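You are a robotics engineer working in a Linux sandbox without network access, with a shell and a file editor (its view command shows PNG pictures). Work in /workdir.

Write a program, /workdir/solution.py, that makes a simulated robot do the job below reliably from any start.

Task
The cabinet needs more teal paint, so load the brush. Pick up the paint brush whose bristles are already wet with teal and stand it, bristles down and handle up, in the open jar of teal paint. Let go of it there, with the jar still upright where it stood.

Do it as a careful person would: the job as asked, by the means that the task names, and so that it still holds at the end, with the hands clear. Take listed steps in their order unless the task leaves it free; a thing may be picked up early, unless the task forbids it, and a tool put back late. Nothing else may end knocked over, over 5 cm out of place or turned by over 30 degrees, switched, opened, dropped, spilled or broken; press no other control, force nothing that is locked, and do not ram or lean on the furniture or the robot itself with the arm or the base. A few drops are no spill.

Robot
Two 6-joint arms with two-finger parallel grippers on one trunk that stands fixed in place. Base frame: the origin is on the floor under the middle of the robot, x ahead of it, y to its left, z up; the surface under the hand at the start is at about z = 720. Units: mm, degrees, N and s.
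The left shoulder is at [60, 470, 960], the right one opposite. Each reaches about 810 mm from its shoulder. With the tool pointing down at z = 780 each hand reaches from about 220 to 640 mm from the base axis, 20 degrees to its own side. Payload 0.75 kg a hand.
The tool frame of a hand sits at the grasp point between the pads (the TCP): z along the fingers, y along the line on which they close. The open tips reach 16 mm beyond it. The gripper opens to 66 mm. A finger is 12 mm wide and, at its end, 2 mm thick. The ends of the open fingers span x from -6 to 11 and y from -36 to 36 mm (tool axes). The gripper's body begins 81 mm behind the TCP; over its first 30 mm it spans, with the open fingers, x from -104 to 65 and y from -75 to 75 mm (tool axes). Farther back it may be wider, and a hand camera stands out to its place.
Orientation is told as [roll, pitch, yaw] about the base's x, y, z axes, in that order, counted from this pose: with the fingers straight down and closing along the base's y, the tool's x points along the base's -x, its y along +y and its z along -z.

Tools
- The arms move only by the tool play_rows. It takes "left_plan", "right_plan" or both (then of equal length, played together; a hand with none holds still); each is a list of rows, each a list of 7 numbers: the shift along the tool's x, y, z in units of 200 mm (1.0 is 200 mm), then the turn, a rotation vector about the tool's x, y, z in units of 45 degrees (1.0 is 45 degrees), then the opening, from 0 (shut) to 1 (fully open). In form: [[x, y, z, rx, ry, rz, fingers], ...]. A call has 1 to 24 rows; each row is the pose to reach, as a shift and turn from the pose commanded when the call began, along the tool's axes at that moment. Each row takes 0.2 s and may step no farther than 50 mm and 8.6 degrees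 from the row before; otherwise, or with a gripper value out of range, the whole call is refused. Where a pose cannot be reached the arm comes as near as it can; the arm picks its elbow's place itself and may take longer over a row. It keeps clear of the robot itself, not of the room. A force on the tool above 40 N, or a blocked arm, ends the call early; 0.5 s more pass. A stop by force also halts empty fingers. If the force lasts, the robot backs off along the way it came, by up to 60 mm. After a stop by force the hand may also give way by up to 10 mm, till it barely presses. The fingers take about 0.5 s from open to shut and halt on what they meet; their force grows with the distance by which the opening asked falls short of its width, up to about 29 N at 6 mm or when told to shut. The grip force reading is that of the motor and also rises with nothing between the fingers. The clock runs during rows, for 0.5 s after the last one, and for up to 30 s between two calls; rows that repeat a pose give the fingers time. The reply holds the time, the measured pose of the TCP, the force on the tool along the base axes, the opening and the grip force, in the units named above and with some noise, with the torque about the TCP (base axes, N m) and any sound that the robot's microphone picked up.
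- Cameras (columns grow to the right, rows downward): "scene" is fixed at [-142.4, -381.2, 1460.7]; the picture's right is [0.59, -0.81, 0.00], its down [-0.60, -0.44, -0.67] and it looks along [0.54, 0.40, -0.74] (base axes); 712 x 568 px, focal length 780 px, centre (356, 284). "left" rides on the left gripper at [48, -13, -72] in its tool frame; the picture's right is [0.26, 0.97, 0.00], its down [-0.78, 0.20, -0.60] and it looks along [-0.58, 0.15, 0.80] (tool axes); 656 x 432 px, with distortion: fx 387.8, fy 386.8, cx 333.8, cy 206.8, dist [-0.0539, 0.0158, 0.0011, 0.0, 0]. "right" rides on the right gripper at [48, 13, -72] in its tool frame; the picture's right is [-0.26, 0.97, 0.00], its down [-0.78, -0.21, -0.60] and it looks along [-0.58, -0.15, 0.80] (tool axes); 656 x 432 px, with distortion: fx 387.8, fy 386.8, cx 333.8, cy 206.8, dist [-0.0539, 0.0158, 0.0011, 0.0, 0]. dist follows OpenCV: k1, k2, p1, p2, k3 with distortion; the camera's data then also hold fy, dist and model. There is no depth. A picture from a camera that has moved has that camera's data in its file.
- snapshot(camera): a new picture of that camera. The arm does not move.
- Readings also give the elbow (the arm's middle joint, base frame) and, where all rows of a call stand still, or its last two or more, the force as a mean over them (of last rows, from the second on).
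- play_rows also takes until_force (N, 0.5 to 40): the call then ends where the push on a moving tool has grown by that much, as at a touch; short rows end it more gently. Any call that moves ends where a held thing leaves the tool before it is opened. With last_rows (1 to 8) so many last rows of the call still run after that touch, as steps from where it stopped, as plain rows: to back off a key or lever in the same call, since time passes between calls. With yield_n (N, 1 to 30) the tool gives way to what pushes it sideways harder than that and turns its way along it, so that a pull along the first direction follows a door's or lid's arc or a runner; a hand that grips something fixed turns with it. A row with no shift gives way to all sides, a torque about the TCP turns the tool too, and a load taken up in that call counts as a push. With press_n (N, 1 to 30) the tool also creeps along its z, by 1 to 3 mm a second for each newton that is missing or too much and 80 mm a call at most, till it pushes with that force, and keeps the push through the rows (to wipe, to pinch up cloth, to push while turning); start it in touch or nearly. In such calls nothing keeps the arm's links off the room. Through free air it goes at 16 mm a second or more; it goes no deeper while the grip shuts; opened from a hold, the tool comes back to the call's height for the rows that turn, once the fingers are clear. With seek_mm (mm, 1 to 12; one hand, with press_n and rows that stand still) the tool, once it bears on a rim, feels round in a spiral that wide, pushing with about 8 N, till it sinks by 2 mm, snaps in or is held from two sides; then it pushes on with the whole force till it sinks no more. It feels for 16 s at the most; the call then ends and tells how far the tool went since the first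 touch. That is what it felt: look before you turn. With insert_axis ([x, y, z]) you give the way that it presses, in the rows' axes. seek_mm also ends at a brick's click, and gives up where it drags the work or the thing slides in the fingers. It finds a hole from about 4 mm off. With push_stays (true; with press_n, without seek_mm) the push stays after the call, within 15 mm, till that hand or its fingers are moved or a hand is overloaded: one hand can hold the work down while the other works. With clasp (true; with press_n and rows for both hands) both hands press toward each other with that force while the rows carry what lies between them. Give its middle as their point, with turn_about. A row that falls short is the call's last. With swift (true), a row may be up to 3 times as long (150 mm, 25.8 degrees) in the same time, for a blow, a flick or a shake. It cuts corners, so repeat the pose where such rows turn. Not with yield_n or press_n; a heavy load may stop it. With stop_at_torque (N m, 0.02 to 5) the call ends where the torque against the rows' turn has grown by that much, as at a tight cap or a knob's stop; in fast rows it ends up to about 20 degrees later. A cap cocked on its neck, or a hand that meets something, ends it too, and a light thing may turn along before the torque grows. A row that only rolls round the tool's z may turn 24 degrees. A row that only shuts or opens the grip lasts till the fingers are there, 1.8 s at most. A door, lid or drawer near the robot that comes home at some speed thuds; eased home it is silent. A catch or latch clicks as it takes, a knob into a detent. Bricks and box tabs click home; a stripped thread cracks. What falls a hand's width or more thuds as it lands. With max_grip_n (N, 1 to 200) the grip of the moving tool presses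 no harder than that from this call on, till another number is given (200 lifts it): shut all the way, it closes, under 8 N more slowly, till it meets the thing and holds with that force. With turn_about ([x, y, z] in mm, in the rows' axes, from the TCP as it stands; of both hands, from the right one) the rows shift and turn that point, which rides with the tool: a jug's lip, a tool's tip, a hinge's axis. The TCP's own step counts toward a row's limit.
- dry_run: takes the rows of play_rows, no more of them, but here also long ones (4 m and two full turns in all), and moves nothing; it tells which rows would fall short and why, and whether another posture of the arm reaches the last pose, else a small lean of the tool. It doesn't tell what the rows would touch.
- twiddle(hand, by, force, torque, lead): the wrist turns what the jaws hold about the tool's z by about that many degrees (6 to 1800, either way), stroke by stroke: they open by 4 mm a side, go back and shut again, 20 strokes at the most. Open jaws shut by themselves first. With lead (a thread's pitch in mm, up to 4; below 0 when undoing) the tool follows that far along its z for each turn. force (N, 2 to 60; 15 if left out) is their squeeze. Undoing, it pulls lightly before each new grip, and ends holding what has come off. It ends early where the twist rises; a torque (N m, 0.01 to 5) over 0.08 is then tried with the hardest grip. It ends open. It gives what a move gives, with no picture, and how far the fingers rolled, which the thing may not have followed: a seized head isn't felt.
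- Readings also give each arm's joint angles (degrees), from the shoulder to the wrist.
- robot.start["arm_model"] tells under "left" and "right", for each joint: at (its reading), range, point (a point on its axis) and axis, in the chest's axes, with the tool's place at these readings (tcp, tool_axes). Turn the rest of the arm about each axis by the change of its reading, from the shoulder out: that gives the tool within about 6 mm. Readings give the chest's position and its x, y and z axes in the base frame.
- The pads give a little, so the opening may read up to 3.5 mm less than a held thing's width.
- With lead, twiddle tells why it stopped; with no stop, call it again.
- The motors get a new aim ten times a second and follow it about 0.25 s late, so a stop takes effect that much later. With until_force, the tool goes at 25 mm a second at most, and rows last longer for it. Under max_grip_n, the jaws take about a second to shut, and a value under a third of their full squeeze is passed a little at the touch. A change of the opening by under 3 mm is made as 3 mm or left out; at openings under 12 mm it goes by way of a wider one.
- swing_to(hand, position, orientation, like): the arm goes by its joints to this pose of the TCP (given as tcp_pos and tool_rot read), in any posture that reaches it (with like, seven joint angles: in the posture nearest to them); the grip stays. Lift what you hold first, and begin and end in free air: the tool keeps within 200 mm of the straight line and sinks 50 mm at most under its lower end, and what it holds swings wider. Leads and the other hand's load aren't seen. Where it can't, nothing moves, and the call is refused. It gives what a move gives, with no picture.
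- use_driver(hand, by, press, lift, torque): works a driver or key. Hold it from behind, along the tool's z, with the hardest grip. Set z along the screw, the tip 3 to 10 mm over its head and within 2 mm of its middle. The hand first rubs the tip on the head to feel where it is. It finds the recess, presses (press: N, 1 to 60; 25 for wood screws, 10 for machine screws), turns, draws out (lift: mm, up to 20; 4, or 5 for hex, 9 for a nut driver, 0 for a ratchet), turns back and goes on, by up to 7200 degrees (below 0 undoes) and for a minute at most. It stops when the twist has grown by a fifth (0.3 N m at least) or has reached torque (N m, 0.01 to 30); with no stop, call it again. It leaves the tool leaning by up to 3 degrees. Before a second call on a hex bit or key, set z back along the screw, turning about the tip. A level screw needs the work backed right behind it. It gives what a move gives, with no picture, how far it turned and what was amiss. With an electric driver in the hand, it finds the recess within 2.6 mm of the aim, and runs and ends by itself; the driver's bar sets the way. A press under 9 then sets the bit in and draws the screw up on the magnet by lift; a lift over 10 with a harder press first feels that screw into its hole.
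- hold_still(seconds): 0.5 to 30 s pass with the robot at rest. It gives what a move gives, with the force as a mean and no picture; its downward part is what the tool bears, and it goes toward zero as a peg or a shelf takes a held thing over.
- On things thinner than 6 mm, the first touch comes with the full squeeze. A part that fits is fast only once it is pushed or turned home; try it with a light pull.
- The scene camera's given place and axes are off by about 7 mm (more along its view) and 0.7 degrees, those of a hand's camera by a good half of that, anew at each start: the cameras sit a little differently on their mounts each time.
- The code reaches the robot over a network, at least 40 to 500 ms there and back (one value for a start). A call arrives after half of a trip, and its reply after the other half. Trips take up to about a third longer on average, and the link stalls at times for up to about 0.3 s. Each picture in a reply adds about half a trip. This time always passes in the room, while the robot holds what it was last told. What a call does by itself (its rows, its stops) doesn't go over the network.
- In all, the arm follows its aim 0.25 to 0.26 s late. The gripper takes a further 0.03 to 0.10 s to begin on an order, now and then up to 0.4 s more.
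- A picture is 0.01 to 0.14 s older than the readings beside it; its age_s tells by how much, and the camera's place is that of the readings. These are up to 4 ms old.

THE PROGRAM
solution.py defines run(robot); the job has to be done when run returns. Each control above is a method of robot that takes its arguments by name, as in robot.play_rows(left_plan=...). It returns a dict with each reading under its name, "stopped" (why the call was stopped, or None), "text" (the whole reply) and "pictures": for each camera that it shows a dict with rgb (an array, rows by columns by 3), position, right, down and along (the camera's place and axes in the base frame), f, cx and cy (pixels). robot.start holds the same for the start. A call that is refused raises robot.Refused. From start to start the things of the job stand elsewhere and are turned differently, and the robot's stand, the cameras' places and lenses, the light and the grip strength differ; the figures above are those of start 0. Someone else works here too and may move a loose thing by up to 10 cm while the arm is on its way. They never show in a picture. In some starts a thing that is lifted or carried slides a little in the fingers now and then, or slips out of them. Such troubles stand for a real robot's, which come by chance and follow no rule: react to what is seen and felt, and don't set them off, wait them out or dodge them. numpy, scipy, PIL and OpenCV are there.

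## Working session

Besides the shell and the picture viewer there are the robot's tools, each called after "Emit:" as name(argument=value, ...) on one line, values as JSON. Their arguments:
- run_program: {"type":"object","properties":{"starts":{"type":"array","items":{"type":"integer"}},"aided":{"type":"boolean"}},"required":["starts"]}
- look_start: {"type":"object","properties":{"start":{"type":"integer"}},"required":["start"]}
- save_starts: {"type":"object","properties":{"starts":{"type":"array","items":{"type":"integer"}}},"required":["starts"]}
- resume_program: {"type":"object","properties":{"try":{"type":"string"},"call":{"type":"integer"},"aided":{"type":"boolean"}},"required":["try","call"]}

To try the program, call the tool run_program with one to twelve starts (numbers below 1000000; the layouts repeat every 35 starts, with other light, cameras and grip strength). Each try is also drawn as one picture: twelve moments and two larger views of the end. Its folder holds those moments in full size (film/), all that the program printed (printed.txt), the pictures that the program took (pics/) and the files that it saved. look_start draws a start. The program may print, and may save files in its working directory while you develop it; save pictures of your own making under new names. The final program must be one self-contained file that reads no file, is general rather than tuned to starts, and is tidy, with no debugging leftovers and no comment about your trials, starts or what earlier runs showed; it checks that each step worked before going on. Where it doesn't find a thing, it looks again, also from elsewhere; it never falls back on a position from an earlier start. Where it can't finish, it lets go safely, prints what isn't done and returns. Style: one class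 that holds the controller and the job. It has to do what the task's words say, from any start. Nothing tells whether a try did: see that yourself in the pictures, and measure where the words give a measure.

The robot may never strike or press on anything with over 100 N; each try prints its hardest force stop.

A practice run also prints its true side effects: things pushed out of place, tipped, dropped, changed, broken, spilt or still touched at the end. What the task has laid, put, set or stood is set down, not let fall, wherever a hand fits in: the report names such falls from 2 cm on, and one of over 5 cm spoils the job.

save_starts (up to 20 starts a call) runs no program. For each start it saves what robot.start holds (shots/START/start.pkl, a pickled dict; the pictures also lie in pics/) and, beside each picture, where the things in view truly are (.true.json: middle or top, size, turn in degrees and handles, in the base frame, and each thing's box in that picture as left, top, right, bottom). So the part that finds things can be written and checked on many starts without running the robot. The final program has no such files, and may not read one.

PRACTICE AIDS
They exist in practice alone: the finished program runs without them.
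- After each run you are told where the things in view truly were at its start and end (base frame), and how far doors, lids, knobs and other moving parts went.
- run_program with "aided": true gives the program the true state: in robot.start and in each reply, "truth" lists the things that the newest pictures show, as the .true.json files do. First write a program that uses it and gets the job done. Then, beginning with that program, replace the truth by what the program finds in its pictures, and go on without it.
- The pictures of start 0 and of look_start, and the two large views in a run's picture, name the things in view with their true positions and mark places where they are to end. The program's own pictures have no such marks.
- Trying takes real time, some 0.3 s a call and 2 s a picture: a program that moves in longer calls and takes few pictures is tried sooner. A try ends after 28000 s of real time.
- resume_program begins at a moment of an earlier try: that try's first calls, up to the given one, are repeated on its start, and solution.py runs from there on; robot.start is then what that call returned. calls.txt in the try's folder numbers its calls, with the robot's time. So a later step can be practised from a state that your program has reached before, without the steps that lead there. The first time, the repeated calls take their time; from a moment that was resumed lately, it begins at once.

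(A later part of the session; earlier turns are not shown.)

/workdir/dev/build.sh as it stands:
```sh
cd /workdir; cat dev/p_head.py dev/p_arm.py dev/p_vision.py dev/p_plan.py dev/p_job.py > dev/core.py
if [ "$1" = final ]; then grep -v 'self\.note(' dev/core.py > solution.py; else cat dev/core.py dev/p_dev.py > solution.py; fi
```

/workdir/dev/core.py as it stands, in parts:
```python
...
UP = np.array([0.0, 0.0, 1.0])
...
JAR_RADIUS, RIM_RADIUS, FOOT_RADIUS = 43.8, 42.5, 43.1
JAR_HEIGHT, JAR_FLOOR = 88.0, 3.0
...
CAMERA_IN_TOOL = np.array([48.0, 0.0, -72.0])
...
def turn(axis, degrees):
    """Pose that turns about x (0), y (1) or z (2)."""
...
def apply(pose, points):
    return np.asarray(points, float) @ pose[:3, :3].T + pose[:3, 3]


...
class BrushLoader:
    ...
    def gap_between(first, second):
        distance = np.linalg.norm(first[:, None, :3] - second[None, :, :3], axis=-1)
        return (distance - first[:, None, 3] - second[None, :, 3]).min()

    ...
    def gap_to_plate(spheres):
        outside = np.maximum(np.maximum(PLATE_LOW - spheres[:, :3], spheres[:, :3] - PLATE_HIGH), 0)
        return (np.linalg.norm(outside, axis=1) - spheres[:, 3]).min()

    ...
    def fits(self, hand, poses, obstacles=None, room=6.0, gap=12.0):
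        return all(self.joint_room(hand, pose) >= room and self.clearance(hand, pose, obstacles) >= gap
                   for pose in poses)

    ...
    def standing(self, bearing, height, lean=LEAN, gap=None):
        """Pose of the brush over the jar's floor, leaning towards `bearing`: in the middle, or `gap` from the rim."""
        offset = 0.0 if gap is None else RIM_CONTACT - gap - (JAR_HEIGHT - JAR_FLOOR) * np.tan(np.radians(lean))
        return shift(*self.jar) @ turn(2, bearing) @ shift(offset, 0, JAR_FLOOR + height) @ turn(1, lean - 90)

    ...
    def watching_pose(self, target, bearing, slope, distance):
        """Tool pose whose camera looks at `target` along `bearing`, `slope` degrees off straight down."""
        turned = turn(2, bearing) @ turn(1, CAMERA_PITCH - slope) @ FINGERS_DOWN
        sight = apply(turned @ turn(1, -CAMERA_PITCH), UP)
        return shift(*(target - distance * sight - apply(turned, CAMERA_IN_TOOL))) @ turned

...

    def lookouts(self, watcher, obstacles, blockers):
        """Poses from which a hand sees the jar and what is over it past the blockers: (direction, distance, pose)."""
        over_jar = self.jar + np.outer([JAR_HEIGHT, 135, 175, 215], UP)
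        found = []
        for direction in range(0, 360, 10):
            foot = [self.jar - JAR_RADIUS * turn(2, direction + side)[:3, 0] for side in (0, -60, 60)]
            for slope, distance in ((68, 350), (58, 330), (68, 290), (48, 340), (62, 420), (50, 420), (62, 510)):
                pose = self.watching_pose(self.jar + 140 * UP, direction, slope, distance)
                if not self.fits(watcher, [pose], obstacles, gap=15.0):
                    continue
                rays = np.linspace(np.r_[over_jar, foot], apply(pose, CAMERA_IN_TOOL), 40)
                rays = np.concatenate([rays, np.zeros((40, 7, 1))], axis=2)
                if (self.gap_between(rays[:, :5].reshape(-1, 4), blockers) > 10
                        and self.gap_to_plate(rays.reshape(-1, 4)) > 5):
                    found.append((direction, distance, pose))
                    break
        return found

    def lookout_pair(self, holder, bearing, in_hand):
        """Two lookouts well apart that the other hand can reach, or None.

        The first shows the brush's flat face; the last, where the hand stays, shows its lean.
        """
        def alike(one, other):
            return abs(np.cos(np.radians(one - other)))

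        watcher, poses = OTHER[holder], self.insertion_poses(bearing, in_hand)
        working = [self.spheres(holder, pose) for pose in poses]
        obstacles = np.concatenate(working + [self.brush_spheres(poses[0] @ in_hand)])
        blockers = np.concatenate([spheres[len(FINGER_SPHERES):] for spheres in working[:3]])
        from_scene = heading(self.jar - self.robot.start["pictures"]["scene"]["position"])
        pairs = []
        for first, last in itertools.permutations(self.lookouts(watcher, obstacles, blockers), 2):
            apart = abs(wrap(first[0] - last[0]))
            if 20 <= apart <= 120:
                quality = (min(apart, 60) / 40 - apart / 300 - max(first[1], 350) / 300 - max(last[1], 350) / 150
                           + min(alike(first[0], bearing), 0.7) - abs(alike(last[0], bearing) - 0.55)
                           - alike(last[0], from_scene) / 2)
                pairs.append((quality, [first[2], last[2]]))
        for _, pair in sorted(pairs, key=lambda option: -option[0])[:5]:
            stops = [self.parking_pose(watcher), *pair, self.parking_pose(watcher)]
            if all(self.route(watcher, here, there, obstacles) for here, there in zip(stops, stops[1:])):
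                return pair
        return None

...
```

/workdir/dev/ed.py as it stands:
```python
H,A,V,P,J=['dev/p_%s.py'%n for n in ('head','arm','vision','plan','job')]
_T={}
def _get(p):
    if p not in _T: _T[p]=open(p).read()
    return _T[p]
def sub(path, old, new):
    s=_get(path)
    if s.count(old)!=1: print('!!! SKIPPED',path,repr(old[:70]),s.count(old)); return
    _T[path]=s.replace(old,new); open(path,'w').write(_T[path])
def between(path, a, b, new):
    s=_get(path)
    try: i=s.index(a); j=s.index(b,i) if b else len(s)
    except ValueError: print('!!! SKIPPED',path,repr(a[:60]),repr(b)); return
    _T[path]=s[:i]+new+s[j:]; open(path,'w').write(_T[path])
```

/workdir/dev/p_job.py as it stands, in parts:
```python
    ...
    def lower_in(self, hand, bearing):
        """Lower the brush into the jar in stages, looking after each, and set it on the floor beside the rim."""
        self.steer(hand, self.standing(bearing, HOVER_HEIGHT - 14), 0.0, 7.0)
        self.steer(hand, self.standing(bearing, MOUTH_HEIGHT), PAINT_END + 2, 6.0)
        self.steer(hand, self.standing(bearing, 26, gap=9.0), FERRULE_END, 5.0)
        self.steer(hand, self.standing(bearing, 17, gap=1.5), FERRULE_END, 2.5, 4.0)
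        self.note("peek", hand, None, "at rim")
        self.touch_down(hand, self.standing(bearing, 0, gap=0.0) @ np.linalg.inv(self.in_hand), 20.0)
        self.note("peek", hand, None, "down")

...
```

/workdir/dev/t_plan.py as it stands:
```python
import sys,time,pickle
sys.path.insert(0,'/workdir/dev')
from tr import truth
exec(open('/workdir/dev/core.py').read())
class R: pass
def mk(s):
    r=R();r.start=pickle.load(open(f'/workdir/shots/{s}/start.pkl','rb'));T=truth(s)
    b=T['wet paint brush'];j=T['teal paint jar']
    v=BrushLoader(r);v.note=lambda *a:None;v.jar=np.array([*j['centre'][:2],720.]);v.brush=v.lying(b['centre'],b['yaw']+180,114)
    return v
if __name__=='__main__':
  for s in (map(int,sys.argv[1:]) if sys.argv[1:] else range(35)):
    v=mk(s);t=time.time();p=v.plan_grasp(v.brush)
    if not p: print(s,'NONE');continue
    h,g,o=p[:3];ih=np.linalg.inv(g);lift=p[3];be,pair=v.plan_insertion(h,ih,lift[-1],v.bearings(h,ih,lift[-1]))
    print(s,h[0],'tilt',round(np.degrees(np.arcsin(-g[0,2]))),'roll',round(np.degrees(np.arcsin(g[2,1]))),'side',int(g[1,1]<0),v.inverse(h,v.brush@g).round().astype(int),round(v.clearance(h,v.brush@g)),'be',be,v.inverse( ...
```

View /workdir/dev/o.png

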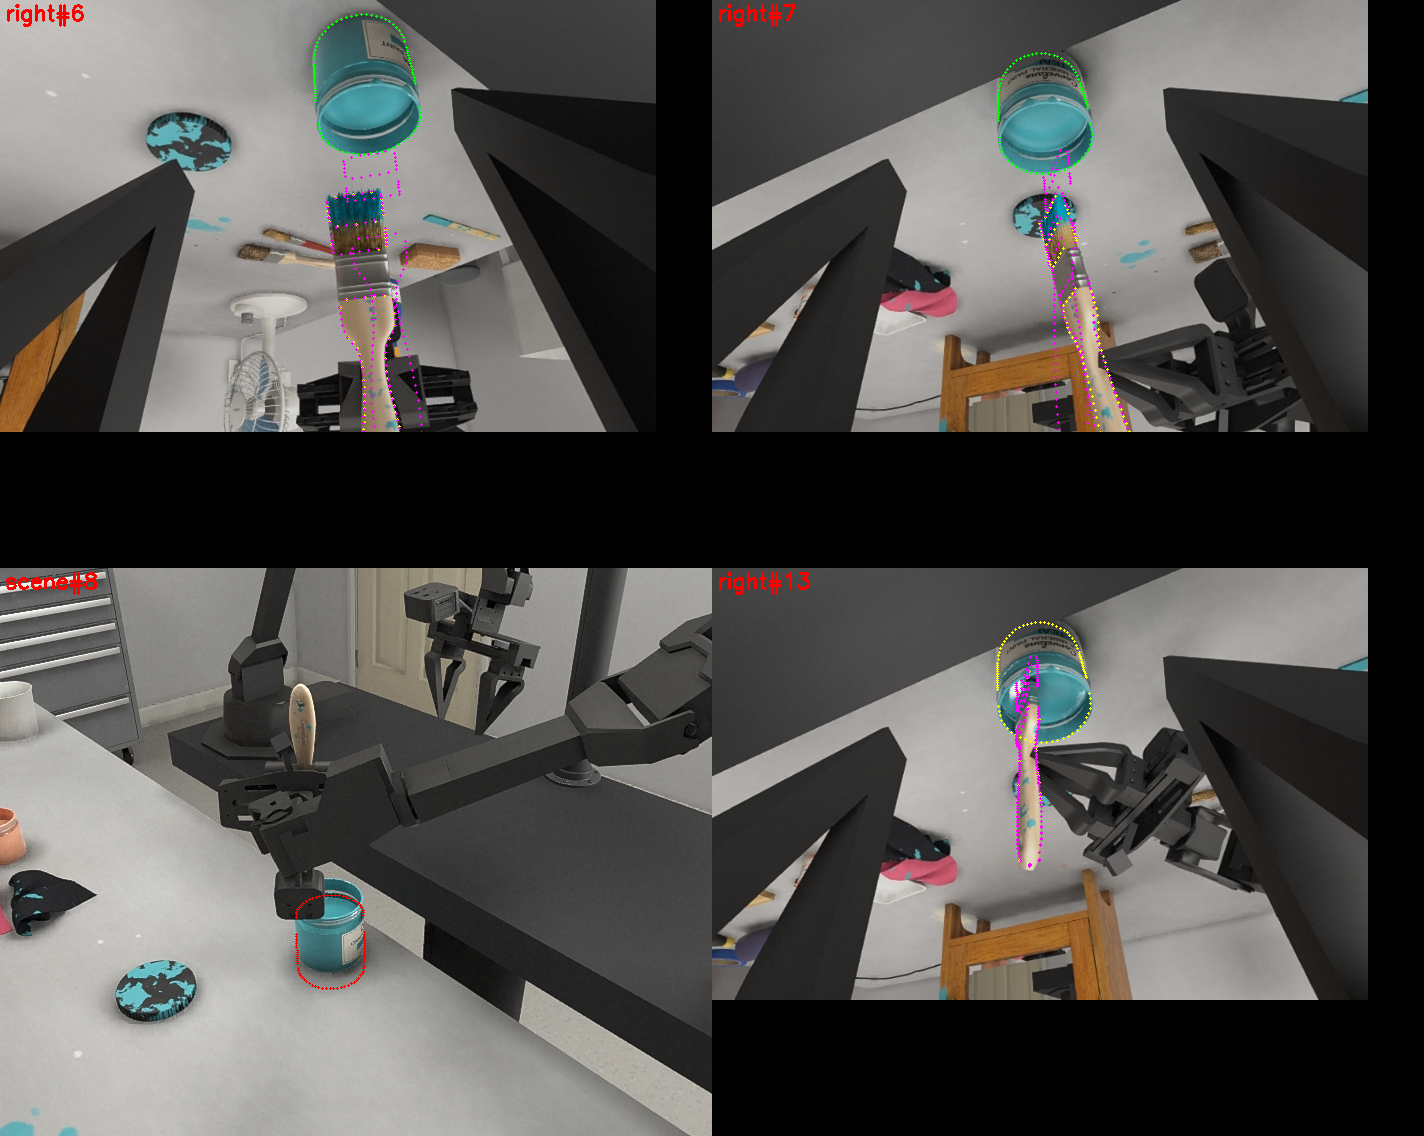

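```bash
cd /workdir && cat > /tmp/e5.py <<'E'
exec(open('dev/ed.py').read())
between(P,'    def lookouts(','    def lookout_pair(','''    def lookouts(self, watcher, obstacles, blockers):
        """Poses from which a hand sees the jar and what is over it past the blockers: (direction, quality, pose)."""
        over_jar = self.jar + np.outer([JAR_HEIGHT, 135, 175, 215], UP)
        found = []
        for direction in range(0, 360, 10):
            foot = [self.jar - JAR_RADIUS * turn(2, direction + side)[:3, 0] for side in (0, -60, 60)]
            options = []
            for slope, distance in ((68, 350), (58, 330), (68, 290), (48, 340), (62, 420), (50, 420), (62, 510)):
                pose = self.watching_pose(self.jar + 140 * UP, direction, slope, distance)
                rays = np.linspace(np.r_[over_jar, foot], apply(pose, CAMERA_IN_TOOL), 40)
                rays = np.concatenate([rays, np.zeros((40, 7, 1))], axis=2)
                past_plate = self.gap_to_plate(rays.reshape(-1, 4))
                if (past_plate > 3 and self.fits(watcher, [pose], obstacles, gap=15.0)
                        and self.gap_between(rays[:, :5].reshape(-1, 4), blockers) > 10):
                    options.append((direction, min(past_plate, 24) / 20 - max(distance, 350) / 150, pose))
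            if options:
                found.append(max(options, key=lambda option: option[1]))
        return sorted(found, key=lambda option: -option[1])

''')
sub(P,'''apart / 300 - max(first[1], 350) / 300 - max(last[1], 350) / 150''','''apart / 300 + first[1] / 2 + last[1]''')
sub(J,'self.standing(bearing, 26, gap=9.0)','self.standing(bearing, 28, gap=9.0)')
sub(J,'self.standing(bearing, 17, gap=1.5)','self.standing(bearing, 20, gap=1.5)')
E
python /tmp/e5.py; sh dev/build.sh; time timeout 570 python dev/mc.py 5
```

```text
Counter({'direct': 160, 'shunt': 15}) max time 3 rolled 23
real	1m28.106s
user	2m50.811s
sys	0m0.311s
```

Emit:
run_program(starts=[1,14,3,13,16,17,18,20,22,23], aided=true)

```text
start 1: the program ran to its end; ended at 133 s after 102 calls; force stops 0; side effects: none; picture: runs/016_start1/film.png
truly, at the start (base frame, mm): wet paint brush middle [324.0, 95.0, 727.0], turned 123.0 degrees; teal paint jar middle [394.0, -77.0, 764.0], turned 88.0 degrees; used stir stick middle [440.0, 308.0, 722.0], turned -85.0 degrees; teal paint jar lid middle [475.0, -197.0, 727.0], turned -90.0 degrees; sanding block middle [550.0, 338.0, 735.0], turned -75.0 degrees; black rag middle [470.0, -357.0, 734.0], its own corners [[495.0, -351.0, 721.0], [501.0, -296.0, 721.0], [393.0, -324.0, 721.0], [474.0, -455.0, 721.0]], 42% lying open; narrow paint brush middle [642.0, 110.0, 725.0], turned -94.0 degrees; pink rag middle [555.0, -398.0, 734.0], its own corners [[552.0, -424.0, 721.0], [498.0, -435.0, 721.0], [516.0, -324.0, 721.0], [654.0, -393.0, 721.0]], 42% lying open
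truly, at the end (base frame, mm): wet paint brush middle [393.0, -108.0, 838.0], turned 88.0 degrees; teal paint jar middle [394.0, -77.0, 764.0], turned 88.0 degrees; coral paint jar middle [459.0, -539.0, 754.0], turned -50.0 degrees; black rag middle [470.0, -357.0, 734.0], its own corners [[495.0, -351.0, 721.0], [501.0, -296.0, 721.0], [393.0, -324.0, 721.0], [474.0, -455.0, 721.0]], 42% lying open; used stir stick middle [440.0, 308.0, 722.0], turned -85.0 degrees; pink rag middle [555.0, -398.0, 734.0], its own corners [[552.0, -424.0, 721.0], [498.0, -435.0, 721.0], [516.0, -324.0, 721.0], [654.0, -393.0, 721.0]], 42% lying open; sanding block middle [550.0, 338.0, 735.0], turned -75.0 degrees; teal paint jar lid middle [475.0, -197.0, 727.0], turned -90.0 degrees
truly, parts that move: mirror door turns from 0 (shut) to 120 (open) degrees: 0 at the start, 0 to 0 on the way, 0 at the end; water mister trigger turns from 0 (shut) to 20 (open) degrees: -0 at the start, -0 to -0 on the way, -0 at the end
Setback: the fingers did not close on the brush's handle.
Done: the brush stands in the jar.

start 14: the program ran to its end; ended at 98 s after 64 calls; force stops 0; side effects: none; picture: runs/016_start14/film.png
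truly, at the start (base frame, mm): wet paint brush middle [445.0, 93.0, 727.0], turned 165.0 degrees; teal paint jar middle [414.0, -48.0, 764.0], turned -93.0 degrees; teal paint jar lid middle [500.0, -175.0, 727.0], turned -90.0 degrees; used stir stick middle [465.0, 330.0, 722.0], turned -85.0 degrees
truly, at the end (base frame, mm): wet paint brush middle [453.0, -50.0, 822.0], turned 177.0 degrees; teal paint jar middle [414.0, -48.0, 764.0], turned -93.0 degrees; used stir stick middle [465.0, 330.0, 722.0], turned -85.0 degrees; sanding block middle [575.0, 360.0, 735.0], turned -75.0 degrees
truly, parts that move: mirror door turns from 0 (shut) to 120 (open) degrees: 0 at the start, 0 to 0 on the way, 0 at the end
Done: the brush stands in the jar.

start 3: the program ran to its end; ended at 113 s after 95 calls; force stops 0; side effects: none; picture: runs/016_start3/film.png
truly, at the start (base frame, mm): wet paint brush middle [405.0, 142.0, 727.0], turned -50.0 degrees; teal paint jar middle [271.0, -41.0, 764.0], turned -125.0 degrees; teal paint jar lid middle [481.0, -125.0, 727.0], turned -90.0 degrees; used stir stick middle [446.0, 380.0, 722.0], turned -85.0 degrees; sanding block middle [556.0, 410.0, 735.0], turned -75.0 degrees; narrow paint brush middle [648.0, 182.0, 725.0], turned -94.0 degrees
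truly, at the end (base frame, mm): wet paint brush middle [251.0, -83.0, 822.0], turned 62.0 degrees; teal paint jar middle [270.0, -49.0, 764.0], turned -119.0 degrees; used stir stick middle [446.0, 380.0, 722.0], turned -85.0 degrees; black rag middle [520.0, -407.0, 734.0], its own corners [[545.0, -401.0, 721.0], [551.0, -346.0, 721.0], [443.0, -374.0, 721.0], [524.0, -505.0, 721.0]], 42% lying open; coral paint jar middle [509.0, -589.0, 754.0], turned -50.0 degrees
truly, parts that move: water mister trigger turns from 0 (shut) to 20 (open) degrees: -0 at the start, -0 to -0 on the way, -0 at the end
Setback: the brush slipped out of the fingers.
Done: the brush stands in the jar.

start 13: the program ran to its end; ended at 102 s after 71 calls; force stops 0; side effects: none; picture: runs/016_start13/film.png
truly, at the start (base frame, mm): wet paint brush middle [363.0, 181.0, 727.0], turned -177.0 degrees; teal paint jar middle [260.0, -70.0, 764.0], turned 65.0 degrees; teal paint jar lid middle [423.0, -125.0, 727.0], turned -90.0 degrees; black rag middle [520.0, -407.0, 734.0], its own corners [[545.0, -401.0, 721.0], [551.0, -346.0, 721.0], [443.0, -374.0, 721.0], [524.0, -505.0, 721.0]], 42% lying open; used stir stick middle [388.0, 380.0, 722.0], turned -85.0 degrees
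truly, at the end (base frame, mm): wet paint brush middle [235.0, -97.0, 838.0], turned 45.0 degrees; teal paint jar middle [257.0, -74.0, 764.0], turned 69.0 degrees; used stir stick middle [388.0, 380.0, 722.0], turned -85.0 degrees; sanding block middle [498.0, 410.0, 735.0], turned -75.0 degrees; black rag middle [520.0, -407.0, 734.0], its own corners [[545.0, -401.0, 721.0], [551.0, -346.0, 721.0], [443.0, -374.0, 721.0], [524.0, -505.0, 721.0]], 42% lying open; coral paint jar middle [509.0, -589.0, 754.0], turned -50.0 degrees
Done: the brush stands in the jar.

start 16: the program ran to its end; ended at 80 s after 63 calls; force stops 0; side effects: none; picture: runs/016_start16/film.png
truly, at the start (base frame, mm): wet paint brush middle [366.0, 200.0, 727.0], turned 155.0 degrees; teal paint jar middle [238.0, -124.0, 764.0], turned 117.0 degrees; teal paint jar lid middle [391.0, -75.0, 727.0], turned -90.0 degrees; used stir stick middle [356.0, 430.0, 722.0], turned -85.0 degrees; narrow paint brush middle [558.0, 232.0, 725.0], turned -94.0 degrees; black rag middle [470.0, -357.0, 734.0], its own corners [[495.0, -351.0, 721.0], [501.0, -296.0, 721.0], [393.0, -324.0, 721.0], [474.0, -455.0, 721.0]], 42% lying open; sanding block middle [466.0, 460.0, 735.0], turned -75.0 degrees; wide paint brush middle [627.0, 232.0, 728.0], turned -82.0 degrees; water mister trigger middle [690.0, 469.0, 900.0], turned to -0.0 degrees (shut 0.0, open 20.0)
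truly, at the end (base frame, mm): wet paint brush middle [218.0, -157.0, 822.0], turned 58.0 degrees; teal paint jar middle [238.0, -124.0, 764.0], turned 117.0 degrees; used stir stick middle [356.0, 430.0, 722.0], turned -85.0 degrees; sanding block middle [466.0, 460.0, 735.0], turned -75.0 degrees; coral paint jar middle [459.0, -539.0, 754.0], turned -50.0 degrees; black rag middle [470.0, -357.0, 734.0], its own corners [[495.0, -351.0, 721.0], [501.0, -296.0, 721.0], [393.0, -324.0, 721.0], [474.0, -455.0, 721.0]], 42% lying open; pink rag middle [556.0, -398.0, 734.0], its own corners [[552.0, -423.0, 721.0], [498.0, -435.0, 721.0], [516.0, -324.0, 721.0], [654.0, -393.0, 721.0]], 42% lying open
truly, parts that move: water mister trigger turns from 0 (shut) to 20 (open) degrees: -0 at the start, -0 to -0 on the way, -0 at the end; mirror door turns from 0 (shut) to 120 (open) degrees: 0 at the start, 0 to 0 on the way, 0 at the end
Done: the brush stands in the jar.

start 17: the program ran to its end; ended at 96 s after 65 calls; force stops 0; side effects: none; picture: runs/016_start17/film.png
truly, at the start (base frame, mm): wet paint brush middle [388.0, 84.0, 727.0], turned 49.0 degrees; teal paint jar middle [369.0, -103.0, 764.0], turned 109.0 degrees; teal paint jar lid middle [525.0, -163.0, 727.0], turned -90.0 degrees; black rag middle [520.0, -407.0, 734.0], its own corners [[545.0, -401.0, 721.0], [551.0, -346.0, 721.0], [443.0, -374.0, 721.0], [524.0, -505.0, 721.0]], 42% lying open; used stir stick middle [490.0, 342.0, 722.0], turned -85.0 degrees; pink rag middle [606.0, -448.0, 734.0], its own corners [[602.0, -473.0, 721.0], [548.0, -485.0, 721.0], [566.0, -374.0, 721.0], [704.0, -443.0, 721.0]], 42% lying open
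truly, at the end (base frame, mm): wet paint brush middle [362.0, -134.0, 838.0], turned 77.0 degrees; teal paint jar middle [370.0, -104.0, 764.0], turned 108.0 degrees; black rag middle [520.0, -407.0, 734.0], its own corners [[545.0, -401.0, 721.0], [551.0, -346.0, 721.0], [443.0, -374.0, 721.0], [524.0, -505.0, 721.0]], 42% lying open; coral paint jar middle [509.0, -589.0, 754.0], turned -50.0 degrees
truly, parts that move: water mister trigger turns from 0 (shut) to 20 (open) degrees: -0 at the start, -0 to -0 on the way, -0 at the end; mirror door turns from 0 (shut) to 120 (open) degrees: 0 at the start, 0 to 0 on the way, 0 at the end
Done: the brush stands in the jar.

start 18: the program ran to its end; ended at 118 s after 85 calls; force stops 0; side effects: none; picture: runs/016_start18/film.png
truly, at the start (base frame, mm): wet paint brush middle [383.0, 0.0, 727.0], turned 122.0 degrees; teal paint jar middle [572.0, 12.0, 764.0], turned -147.0 degrees; teal paint jar lid middle [625.0, -118.0, 727.0], turned -90.0 degrees
truly, at the end (base frame, mm): wet paint brush middle [611.0, 17.0, 821.0], turned -172.0 degrees; teal paint jar middle [572.0, 11.0, 764.0], turned -145.0 degrees
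Setback: the brush is not under the hand.
Done: the brush stands in the jar.

start 20: the program ran to its end; ended at 93 s after 63 calls; force stops 0; side effects: none; picture: runs/016_start20/film.png
truly, at the start (base frame, mm): wet paint brush middle [371.0, 46.0, 727.0], turned 59.0 degrees; teal paint jar middle [258.0, -237.0, 764.0], turned -14.0 degrees; used stir stick middle [440.0, 268.0, 722.0], turned -85.0 degrees; black rag middle [470.0, -407.0, 734.0], its own corners [[495.0, -401.0, 721.0], [501.0, -346.0, 721.0], [393.0, -374.0, 721.0], [474.0, -505.0, 721.0]], 42% lying open; teal paint jar lid middle [475.0, -237.0, 727.0], turned -90.0 degrees; narrow paint brush middle [642.0, 70.0, 725.0], turned -94.0 degrees; mirror door middle [779.0, -348.0, 971.0], turned to 0.0 degrees (shut 0.0, open 120.0); pink rag middle [555.0, -448.0, 734.0], its own corners [[552.0, -474.0, 721.0], [498.0, -485.0, 721.0], [516.0, -374.0, 721.0], [654.0, -443.0, 721.0]], 42% lying open; coral paint jar middle [459.0, -589.0, 754.0], turned -50.0 degrees; sanding block middle [550.0, 298.0, 735.0], turned -75.0 degrees
truly, at the end (base frame, mm): wet paint brush middle [229.0, -211.0, 822.0], turned -43.0 degrees; teal paint jar middle [258.0, -237.0, 764.0], turned -14.0 degrees; black rag middle [470.0, -407.0, 734.0], its own corners [[495.0, -401.0, 721.0], [501.0, -346.0, 721.0], [393.0, -374.0, 721.0], [474.0, -505.0, 721.0]], 42% lying open; coral paint jar middle [459.0, -589.0, 754.0], turned -50.0 degrees; pink rag middle [555.0, -448.0, 734.0], its own corners [[552.0, -474.0, 721.0], [498.0, -485.0, 721.0], [516.0, -374.0, 721.0], [654.0, -443.0, 721.0]], 42% lying open; teal paint jar lid middle [475.0, -237.0, 727.0], turned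 -90.0 degrees
truly, parts that move: mirror door turns from 0 (shut) to 120 (open) degrees: 0 at the start, 0 to 0 on the way, 0 at the end
Done: the brush stands in the jar.

start 22: the program ran to its end; ended at 99 s after 71 calls; force stops 0; side effects: none; picture: runs/016_start22/film.png
truly, at the start (base frame, mm): wet paint brush middle [286.0, -13.0, 727.0], turned 67.0 degrees; teal paint jar middle [554.0, -42.0, 764.0], turned 107.0 degrees; teal paint jar lid middle [575.0, -169.0, 727.0], turned -90.0 degrees
truly, at the end (base frame, mm): wet paint brush middle [563.0, -11.0, 838.0], turned -104.0 degrees; teal paint jar middle [555.0, -41.0, 764.0], turned 106.0 degrees; black rag middle [570.0, -407.0, 734.0], its own corners [[595.0, -401.0, 721.0], [601.0, -346.0, 721.0], [493.0, -374.0, 721.0], [574.0, -505.0, 721.0]], 42% lying open; used stir stick middle [540.0, 336.0, 722.0], turned -85.0 degrees
truly, parts that move: water mister trigger turns from 0 (shut) to 20 (open) degrees: -0 at the start, -0 to -0 on the way, -0 at the end; mirror door turns from 0 (shut) to 120 (open) degrees: 0 at the start, 0 to 0 on the way, 0 at the end
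Done: the brush stands in the jar.

start 23: the program ran to its end; ended at 212 s after 137 calls; force stops 0; side effects: none; picture: runs/016_start23/film.png
truly, at the start (base frame, mm): wet paint brush middle [362.0, -40.0, 727.0], turned -170.0 degrees; teal paint jar middle [364.0, -237.0, 764.0], turned -25.0 degrees; black rag middle [520.0, -407.0, 734.0], its own corners [[545.0, -401.0, 721.0], [551.0, -346.0, 721.0], [443.0, -374.0, 721.0], [524.0, -505.0, 721.0]], 42% lying open; teal paint jar lid middle [525.0, -186.0, 727.0], turned -90.0 degrees; pink rag middle [605.0, -448.0, 734.0], its own corners [[602.0, -474.0, 721.0], [548.0, -485.0, 721.0], [566.0, -374.0, 721.0], [704.0, -443.0, 721.0]], 42% lying open; coral paint jar middle [509.0, -589.0, 754.0], turned -50.0 degrees; mirror door middle [829.0, -348.0, 971.0], turned to 0.0 degrees (shut 0.0, open 120.0); used stir stick middle [490.0, 319.0, 722.0], turned -85.0 degrees; white paint tray middle [631.0, -557.0, 730.0], turned -81.0 degrees; narrow paint brush middle [692.0, 121.0, 725.0], turned -94.0 degrees
truly, at the end (base frame, mm): wet paint brush middle [399.0, -255.0, 822.0], turned 154.0 degrees; teal paint jar middle [364.0, -237.0, 764.0], turned -25.0 degrees; black rag middle [520.0, -407.0, 734.0], its own corners [[545.0, -401.0, 721.0], [551.0, -346.0, 721.0], [443.0, -374.0, 721.0], [524.0, -505.0, 721.0]], 42% lying open; coral paint jar middle [509.0, -589.0, 754.0], turned -50.0 degrees
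truly, parts that move: mirror door turns from 0 (shut) to 120 (open) degrees: 0 at the start, 0 to 0 on the way, 0 at the end
Setback: the brush is not under the hand.
Moving the brush to where it can be taken by its neck.
Setback: the brush slipped out of the fingers.
Done: the brush stands in the jar.
```

```bash
cd /workdir && ls && ls dev && wc -l dev/p_*.py solution.py && cat dev/build.sh && cat dev/p_head.py dev/p_arm.py
```

```text
dev
log.txt
pics
runs
shots
solution.py
start0
base.py
build.sh
core.py
e1.py
e10.py
e2.py
e3.py
e4.py
e5.py
e6.py
e7.py
e8.py
e9.py
ed.py
geo.py
m0.png
m1.png
m2.png
m3.png
mc.pkl
mc.py
mont.py
o.png
ov.py
p_arm.py
p_dev.py
p_head.py
p_job.py
p_plan.py
p_vision.py
pm.py
reg.py
reg2.py
slips.py
sum.sh
t4.py
t_lo.py
t_plan.py
t_vis.py
tr.py
w.py
x_rel.py
   299 dev/p_arm.py
    72 dev/p_dev.py
   112 dev/p_head.py
   359 dev/p_job.py
   212 dev/p_plan.py
   277 dev/p_vision.py
  1331 solution.py
  2662 total
cd /workdir; cat dev/p_head.py dev/p_arm.py dev/p_vision.py dev/p_plan.py dev/p_job.py > dev/core.py
if [ "$1" = final ]; then grep -v 'self\.note(' dev/core.py > solution.py; else cat dev/core.py dev/p_dev.py > solution.py; fi
"""Stand the teal-wet brush, bristles down, in the open jar of teal paint.

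One hand takes the brush by its neck and turns it upright; the other hand's
camera watches brush and jar and guides the brush in. Lengths are in mm, angles
in degrees, poses are 4 x 4 matrices in the base frame.
"""
import itertools
from functools import partial

import cv2
import numpy as np
from scipy.spatial.transform import Rotation

TABLE_Z = 720.0
UP = np.array([0.0, 0.0, 1.0])

# Brush frame: origin at the bristle tips, x to the handle's end, z through the flat face.
BRUSH_STATIONS = [0, 48, 80, 98, 104, 110, 116, 127, 140, 160, 185, 200, 215, 224, 228]
BRUSH_HALF_WIDTHS = [21, 19.5, 18.5, 18, 15, 10.5, 8.5, 7.5, 8.3, 11, 13.3, 12.7, 10, 5.5, 1]
BRUSH_HALF_THICKNESS = 5.5
BRUSH_AXIS_Z = TABLE_Z + 7.0
BRUSH_LENGTH = 228.0
PAINT_END, BRISTLE_END, FERRULE_END, SHOULDER_END, NECK = 27.0, 48.0, 80.0, 98.0, 130.0

# Jar frame: origin under its middle, on the table.
JAR_RADIUS, RIM_RADIUS, FOOT_RADIUS = 43.8, 42.5, 43.1
JAR_HEIGHT, JAR_FLOOR = 88.0, 3.0

# Tool frame: where the pads take the brush, and the hand as spheres (x, y, z, radius).
FINGER_CORNERS = np.array([[-6.0, 0.0, 16.0], [11.0, 0.0, 16.0]])
FINGER_SPHERES = [(x, side * y, z, r) for side in (-1, 1)
                  for x, y, z, r in ((2, 34, 6, 8), (1, 40, -20, 13), (-14, 43, -55, 14), (16, 43, -55, 14))]
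BODY_SPHERES = [(x, side * y, z, r) for side in (-1, 1)
                for x, y, z, r in ((-9, 64, -92, 13), (9, 64, -92, 13), (-16, 30, -94, 15), (16, 30, -94, 15))]
BODY_SPHERES += [(54, 0, -80, 16), (-90, 0, -106, 29), (-48, 0, -118, 16),
                 (0, 0, -120, 34), (0, 0, -160, 40), (0, 0, -200, 42)]
HAND_SPHERES = np.array(FINGER_SPHERES + BODY_SPHERES, float)
CAMERA_IN_TOOL = np.array([48.0, 0.0, -72.0])
CAMERA_PITCH = 36.0
FULL_OPENING, LEAST_HELD_WIDTH = 66.0, 5.0

# The robot's own table-like base plate, and the room that the hands may use.
PLATE_LOW, PLATE_HIGH = np.array([-240.0, -600.0, 768.0]), np.array([176.0, 600.0, 827.0])
WORK_AREA = (np.array([90.0, -480.0]), np.array([720.0, 520.0]))
HAND_X_RANGE = (-120.0, 700.0)
CARRY_Z = 985.0

# Putting the brush in: the tips' height over the jar's floor, the lean, and how far off the jar's middle
# the brush's axis passes the rim when it leans there. A steep brush stays put on the slippery floor.
HOVER_HEIGHT, MOUTH_HEIGHT = 122.0, 72.0
LEAN, RIM_CONTACT = 3.5, 28.0
RETREAT = 70.0

# How far the held brush may be off where it is expected (its own axes): by slip, or by the arm's play alone.
SLIP_SPREAD, SWAY_SPREAD = (15, 12, 15, 4, 20, 6), (3, 4, 4, 1, 2.5, 2)

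# Joints rest this far off their command (weight), give or take the dead band (friction).
JOINT_SAG = np.array([0.0, -1.35, -0.4, 0.0, 0.0, 0.0])
DEAD_BAND = np.array([0.15, 1.1, 0.45, 0.25, 0.3, 0.2])

ATTEMPTS = 12
HANDS = ("left", "right")
OTHER = {"left": "right", "right": "left"}


class Setback(Exception):
    """A step did not work; the job starts over from a fresh look."""


def turn(axis, degrees):
    """Pose that turns about x (0), y (1) or z (2)."""
    c, s = np.cos(np.radians(degrees)), np.sin(np.radians(degrees))
    i, j = (axis + 1) % 3, (axis + 2) % 3
    pose = np.eye(4)
    pose[i, i], pose[i, j], pose[j, i], pose[j, j] = c, -s, s, c
    return pose


def shift(x=0.0, y=0.0, z=0.0):
    pose = np.eye(4)
    pose[:3, 3] = x, y, z
    return pose


def apply(pose, points):
    return np.asarray(points, float) @ pose[:3, :3].T + pose[:3, 3]


def unit(vectors):
    return vectors / (np.linalg.norm(vectors, axis=-1, keepdims=True) + 1e-9)


def heading(vector):
    return np.degrees(np.arctan2(vector[1], vector[0]))


def wrap(degrees):
    return (degrees + 180.0) % 360.0 - 180.0


def twist_between(start, end):
    """Shift and rotation vector from one pose to another, in the first one's axes."""
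    step = np.linalg.inv(start) @ end
    return np.r_[step[:3, 3], Rotation.from_matrix(step[:3, :3]).as_rotvec(degrees=True)]


def twisted(pose, twist):
    step = shift(*twist[:3])
    step[:3, :3] = Rotation.from_rotvec(twist[3:], degrees=True).as_matrix()
    return pose @ step


FINGERS_DOWN = turn(1, 180)


class BrushLoader:
    """Controller and job."""

    def __init__(self, robot):
        self.robot = robot
        self.state = robot.start
        self.arms = {hand: self.read_arm(robot.start, hand) for hand in HANDS}
        self.slack = {hand: np.zeros(6) for hand in HANDS}
        self.fingers = {hand: 1.0 for hand in HANDS}
        self.holder = None      # the hand that holds the brush
        self.in_hand = None     # the brush's pose in that hand's tool frame
        self.jar = None         # the jar's foot
        self.brush = None       # the brush's pose on the table
        self.stood = None       # the brush's pose in the jar, once it may be there
        self.done = False       # whether it has been seen standing there
        self.table_views = []   # latest pictures that show where the table is free
        self.jar_sights = {}    # for each camera: its pose, the jar's pose as it had it, and the edges it saw
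        self.tried_bearings = []

    # ------------------------------------------------------------------ arm geometry

    @staticmethod
    def read_arm(start, hand):
        model = start["arm_model"][hand]
        shoulder, elbow, wrist = np.array(model["point"])[[1, 3, 5]]
        upper = elbow - shoulder
        crank = np.degrees(np.arccos(unit(upper)[2])) - model["at"][1]
        limits = np.delete(np.array(model["range"], float), 2, axis=0)
        limits[2, 0], limits[4, 0] = crank + 10, 8.0    # a bent elbow and wrist keep the arm off singular postures
        return {
            "shoulder": shoulder + start["chest position"],
            "lengths": [np.linalg.norm(link) for link in (upper, wrist - elbow, model["tcp"] - wrist)],
            "crank": crank,
            "sign": np.sign(model["axis"][0][2]),
            "limits": limits,
        }

    def forward(self, hand, joints):
        """Tool pose and elbow position at these joint angles."""
        arm = self.arms[hand]
        (upper, fore, tool), sign = arm["lengths"], arm["sign"]
        elbow = (shift(*arm["shoulder"]) @ turn(2, sign * joints[0])
                 @ turn(1, joints[1] + arm["crank"]) @ shift(z=upper))
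        pose = (elbow @ turn(1, joints[2] - arm["crank"]) @ shift(z=fore) @ turn(2, sign * joints[3])
                @ turn(1, joints[4]) @ turn(2, sign * joints[5]) @ shift(z=tool))
        return pose, elbow[:3, 3]

    def inverse(self, hand, pose):
        """Joint angles for a tool pose, elbow up; they may lie outside the joints' ranges."""
        arm = self.arms[hand]
        (upper, fore, tool), sign = arm["lengths"], arm["sign"]
        wrist = pose[:3, 3] - tool * pose[:3, 2] - arm["shoulder"]
        bend = np.arccos(np.clip((wrist @ wrist - upper ** 2 - fore ** 2) / (2 * upper * fore), -1, 1))
        if bend < 0.1:
            return np.full(6, 999.0)
        lean = np.degrees(np.arctan2(np.hypot(*wrist[:2]), wrist[2])
                          - np.arctan2(fore * np.sin(bend), upper + fore * np.cos(bend)))
        rest = (turn(2, heading(wrist)) @ turn(1, lean + np.degrees(bend))).T @ pose
        return np.array([sign * heading(wrist), lean - arm["crank"], np.degrees(bend) + arm["crank"],
                         sign * heading(rest[:2, 2]), np.degrees(np.arccos(np.clip(rest[2, 2], -1, 1))),
                         sign * heading([-rest[2, 0], rest[2, 1]])])

    def joint_room(self, hand, pose):
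        """Degrees left to the nearest joint limit; the shoulder's count double, as it moves least."""
        joints, limits = self.inverse(hand, pose), self.arms[hand]["limits"]
        return (np.minimum(joints - limits[:, 0], limits[:, 1] - joints) * [1, 2, 1, 1, 1, 1]).min()

    def spheres(self, hand, pose):
        """Hand, forearm and upper arm as rows of x, y, z, radius."""
        _, elbow = self.forward(hand, self.inverse(hand, pose))
        own = apply(pose, HAND_SPHERES[:, :3])
        links = np.r_[np.linspace(own[-1], elbow, 7)[1:], np.linspace(elbow, self.arms[hand]["shoulder"], 6)[1:]]
        return np.r_[np.c_[own, HAND_SPHERES[:, 3]], np.c_[links, np.full(len(links), 36.0)]]

    @staticmethod
    def brush_spheres(pose):
        stations = np.arange(10.0, BRUSH_LENGTH, 21.0)
        return np.c_[apply(pose, stations[:, None] * [1, 0, 0]),
                     np.interp(stations, BRUSH_STATIONS, BRUSH_HALF_WIDTHS)]

    @staticmethod
    def gap_between(first, second):
        distance = np.linalg.norm(first[:, None, :3] - second[None, :, :3], axis=-1)
        return (distance - first[:, None, 3] - second[None, :, 3]).min()

    @staticmethod
    def gap_to_plate(spheres):
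        outside = np.maximum(np.maximum(PLATE_LOW - spheres[:, :3], spheres[:, :3] - PLATE_HIGH), 0)
        return (np.linalg.norm(outside, axis=1) - spheres[:, 3]).min()

    def gap_to_jar(self, spheres):
        if self.jar is None:
            return np.inf
        aside = np.linalg.norm(spheres[:, :2] - self.jar[:2], axis=1) - JAR_RADIUS - 2
        above = spheres[:, 2] - TABLE_Z - JAR_HEIGHT
        return (np.hypot(np.maximum(aside, 0), np.maximum(above, 0)) - spheres[:, 3]).min()

    def clearance(self, hand, pose, obstacles=None):
        """Least gap of the arm to table clutter, jar, robot and `obstacles` (spheres)."""
        arm = self.spheres(hand, pose)
        own, body = arm[:len(HAND_SPHERES)], arm[len(FINGER_SPHERES):]
        turrets = np.array([[*(self.arms[side]["shoulder"] - drop * UP), 75.0]
                            for side in HANDS for drop in (30, 100)])
        gaps = [self.gap_to_plate(arm), self.gap_to_jar(arm),
                (body[:, 2] - body[:, 3]).min() - TABLE_Z - 22,
                self.gap_between(own, np.r_[turrets, arm[-5:]]),
                (own[:, 0] - own[:, 3]).min() - HAND_X_RANGE[0], HAND_X_RANGE[1] - (own[:, 0] + own[:, 3]).max()]
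        if obstacles is not None:
            gaps.append(self.gap_between(arm, obstacles) - 25)
        return min(gaps)

    def fits(self, hand, poses, obstacles=None, room=6.0, gap=12.0):
        return all(self.joint_room(hand, pose) >= room and self.clearance(hand, pose, obstacles) >= gap
                   for pose in poses)

    def in_the_way(self, hand):
        """Spheres of the other arm, and of the brush if that arm holds it or it stands in the jar."""
        other = OTHER[hand]
        brush = self.pose(other) @ self.in_hand if self.holder == other else self.stood
        spheres = self.spheres(other, self.pose(other))
        return spheres if brush is None else np.r_[spheres, self.brush_spheres(brush)]

    # ------------------------------------------------------------------ paths

    @staticmethod
    def line(start, end, step=25.0, step_degrees=6.0):
        """Poses along the straight line and the shortest turn, without the start."""
        twist = twist_between(start, end)
        count = int(max(np.linalg.norm(twist[:3]) / step, np.linalg.norm(twist[3:]) / step_degrees)) + 1
        return [twisted(start, twist * k / count) for k in range(1, count + 1)]

    def lines(self, poses, step=20.0, step_degrees=6.0):
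        return [pose for start, end in zip(poses, poses[1:]) for pose in self.line(start, end, step, step_degrees)]

    def raised(self, hand, pose, height):
        """The pose lifted to that height, and drawn towards the shoulder as far as the arm's reach asks."""
        upper, fore, tool = self.arms[hand]["lengths"]
        wrist = pose[:3, 3] - tool * pose[:3, 2] - self.arms[hand]["shoulder"]
        rise, reach = max(0.0, height - pose[2, 3]), max(np.linalg.norm(wrist), 0.96 * (upper + fore))
        pull = max(0.0, np.hypot(*wrist[:2]) - np.sqrt(max(0.0, reach ** 2 - (wrist[2] + rise) ** 2)))
        return shift(*(rise * UP - pull * unit(wrist * [1, 1, 0]))) @ pose

    def paths(self, hand, start, end):
        """Ways to a pose: straight; straight, but turning as the joints would; by the joints alone."""
        yield self.line(start, end)
        first, last = self.inverse(hand, start), self.inverse(hand, end)
        count = int(max(np.abs(last - first).max() / 5, np.linalg.norm((end - start)[:3, 3]) / 22)) + 1
        swing = [self.forward(hand, joints)[0] for joints in np.linspace(first, last, count + 1)[1:]]
        yield list(self.placed(swing, np.linspace(start[:3, 3], end[:3, 3], count + 1)[1:]))
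        yield swing

    def leg(self, hand, start, end, obstacles, lowest):
        """The first of these ways that is smooth for the joints and keeps clear of everything, or None."""
        room = min(2.0, self.joint_room(hand, start) - 1)
        gap = min(15.0, self.clearance(hand, start, obstacles) - 3, self.clearance(hand, end, obstacles) - 3)
        lowest = min(lowest, start[2, 3] - 5, end[2, 3] - 5)
        for path in self.paths(hand, start, end):
            joints = np.array([self.inverse(hand, pose) for pose in [start] + path])
            if (np.abs(np.diff(joints, axis=0)).max() < 14 and min(pose[2, 3] for pose in path) >= lowest
                    and self.fits(hand, path, obstacles, room, gap)):
                return path
        return None

    def route(self, hand, start, end, obstacles, lowest=CARRY_Z - 20):
        """A path that goes up, across and down as far as it has to, or None."""
        raised = partial(self.raised, hand)
        detours = [[raised(start, height), raised(end, height)] for height in (lowest + 10, 1060, 1140)]
        if min(start[2, 3], end[2, 3]) > 890:
            detours += [[raised(start, lowest + 10)], [raised(end, lowest + 10)], []]
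        detours.append([raised(start, CARRY_Z), self.parking_pose(hand), raised(end, CARRY_Z)])
        for detour in detours:
            stops = [start] + [pose for pose in detour if not np.allclose(pose, start) and not np.allclose(pose, end)]
            if not self.fits(hand, stops[1:], obstacles, 2.0, 5.0):
                continue
            legs = [self.leg(hand, here, there, obstacles, lowest) for here, there in zip(stops, stops[1:] + [end])]
            if all(legs):
                return sum(legs, [])
        return None

    def parking_pose(self, hand):
        x, y, z = self.arms[hand]["shoulder"]
        return shift(x + 250, y * 0.9, z + 120) @ FINGERS_DOWN

    # ------------------------------------------------------------------ moving

    def pose(self, hand):
        pose = shift(*self.state[hand + "_tcp_pos"])
        pose[:3, :3] = Rotation.from_euler("xyz", self.state[hand + "_tool_rot"], degrees=True).as_matrix()
        return pose @ FINGERS_DOWN

    def opening(self, hand):
        return self.state[hand + "_opening"]

    def play(self, hand, twists, **options):
        rows = [[*(twist[:3] / 200), *(twist[3:] / 45), self.fingers[hand]] for twist in twists]
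        try:
            self.state = self.robot.play_rows(**{hand + "_plan": np.array(rows).tolist()}, **options)
        except self.robot.Refused as refusal:
            raise Setback(f"a move was refused ({refusal})") from None
        if self.holder == hand and self.opening(hand) < LEAST_HELD_WIDTH:
            self.holder = None
            if np.linalg.norm((self.pose(hand) @ self.in_hand)[:2, 3] - self.jar[:2]) < JAR_RADIUS:
                self.stood = self.standing(0.0, 0.0)
            raise Setback("the brush slipped out of the fingers")

    def follow(self, hand, path, **options):
        """Go along a path, leading each joint by its dead band; tells whether it ran to its end."""
        joints, slack = self.inverse(hand, self.pose(hand)), self.slack[hand]
        aims = [self.forward(hand, joints + JOINT_SAG + slack)[0]]
        first = joints
        for pose in path:
            before, joints = joints, self.inverse(hand, pose)
            if np.abs(joints - before).max() > 40:
                raise Setback("a pose is out of the arm's reach")
            slack = np.clip(slack + 5 * (joints - before), -DEAD_BAND, DEAD_BAND)
            aims += self.line(aims[-1], self.forward(hand, joints + JOINT_SAG + slack)[0], 45.0, 8.0)
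        done, base = True, 0
        while done and base < len(aims) - 1:
            chunk = [twist_between(aims[base], aim) for aim in aims[base + 1:base + 25]]
            turned = np.array([np.linalg.norm(twist[3:]) for twist in chunk])
            chunk = chunk[:max(1, int(np.cumprod(turned < 120).sum()))]
            self.play(hand, chunk, **options)
            base += len(chunk)
            done = not self.state["stopped"] and "out of reach" not in self.state["text"]
        reached = self.inverse(hand, self.pose(hand))
        lagging = np.where(np.abs(reached - first) < 0.5, joints - reached, 0)
        self.slack[hand] = np.clip(slack + lagging, -DEAD_BAND, DEAD_BAND)
        self.note("follow", hand, path[-1], len(path))
        return done

    def move(self, hand, path):
        if not self.follow(hand, path):
            raise Setback(f"the {hand} arm did not get through ({self.state['stopped'] or 'out of reach'})")

    def ease_off(self, hand, push):
        """Take back a part of the command (base frame) that the hand could not follow."""
        rows = int(np.linalg.norm(push) / 20) + 1
        self.play(hand, np.linspace(0, np.r_[-push @ self.pose(hand)[:3, :3], 0, 0, 0], rows + 1)[1:])

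    def settle(self, hand, target, point=(0, 0, 0), tolerance=2.5, step=25.0):
        """Go straight to a pose and correct until `point` (tool frame) is within the tolerance."""
        push = np.zeros(3)
        for _ in range(4):
            self.move(hand, self.line(self.pose(hand), target, step))
            if np.linalg.norm(apply(self.pose(hand), point) - apply(target, point)) < tolerance:
                return
            push += (target - self.pose(hand))[:3, 3]
            if np.linalg.norm(push) > 25 or (push[2] < -5 and self.state[hand + "_force"][2] > 16):
                self.ease_off(hand, push)
                raise Setback(f"something is in the {hand} hand's way")

    def touch_down(self, hand, target, leeway):
        """Step down until the hand or its load rests, at most `leeway` below `target`, and take the push off."""
        push = np.zeros(3)
        for _ in range(20):
            height = (self.pose(hand) - target)[2, 3]
            goal = shift(z=height - (3.0 if height < 10 else 4.5)) @ target
            if not self.follow(hand, [goal]):
                return
            lag = (goal - self.pose(hand))[:3, 3]
            push = lag + (push if lag[2] < -1.5 else 0)
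            pressing = self.state[hand + "_force"][2] > 16 and lag[2] < -1
            if pressing or -push[2] > 4 + 0.6 * max(height, 0) or (goal - target)[2, 3] < -leeway:
                break
        self.ease_off(hand, push - 2 * UP)
        self.note("follow", hand, target, 0)

    def rise(self, hand, height):
        start = self.pose(hand)
        if start[2, 3] < height - 5:
            heights = np.linspace(start[2, 3], height, int((height - start[2, 3]) / 25) + 2)[1:]
            self.follow(hand, [self.raised(hand, start, z) for z in heights])

    def travel(self, hand, target, lowest=CARRY_Z - 20):
        path = self.route(hand, self.pose(hand), target, self.in_the_way(hand), lowest)
        if path is None:
            raise Setback(f"there is no clear way for the {hand} arm")
        self.move(hand, path)

    def park(self, hand):
        if np.linalg.norm((self.pose(hand) - self.parking_pose(hand))[:3, 3]) > 30:
            self.travel(hand, self.parking_pose(hand))

    def park_both(self):
        """Park the hand that has a clear way first."""
        left_first = self.route("left", self.pose("left"), self.parking_pose("left"), self.in_the_way("left"))
        for hand in HANDS if left_first else HANDS[::-1]:
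            self.park(hand)

    def set_fingers(self, hand, opening, rows=3):
        self.fingers[hand] = float(np.clip(opening / FULL_OPENING, 0, 1))
        self.play(hand, [np.zeros(6)] * rows)

    def look(self, camera):
        return self.make_view(camera, self.robot.snapshot(camera=camera)["pictures"][camera])
```

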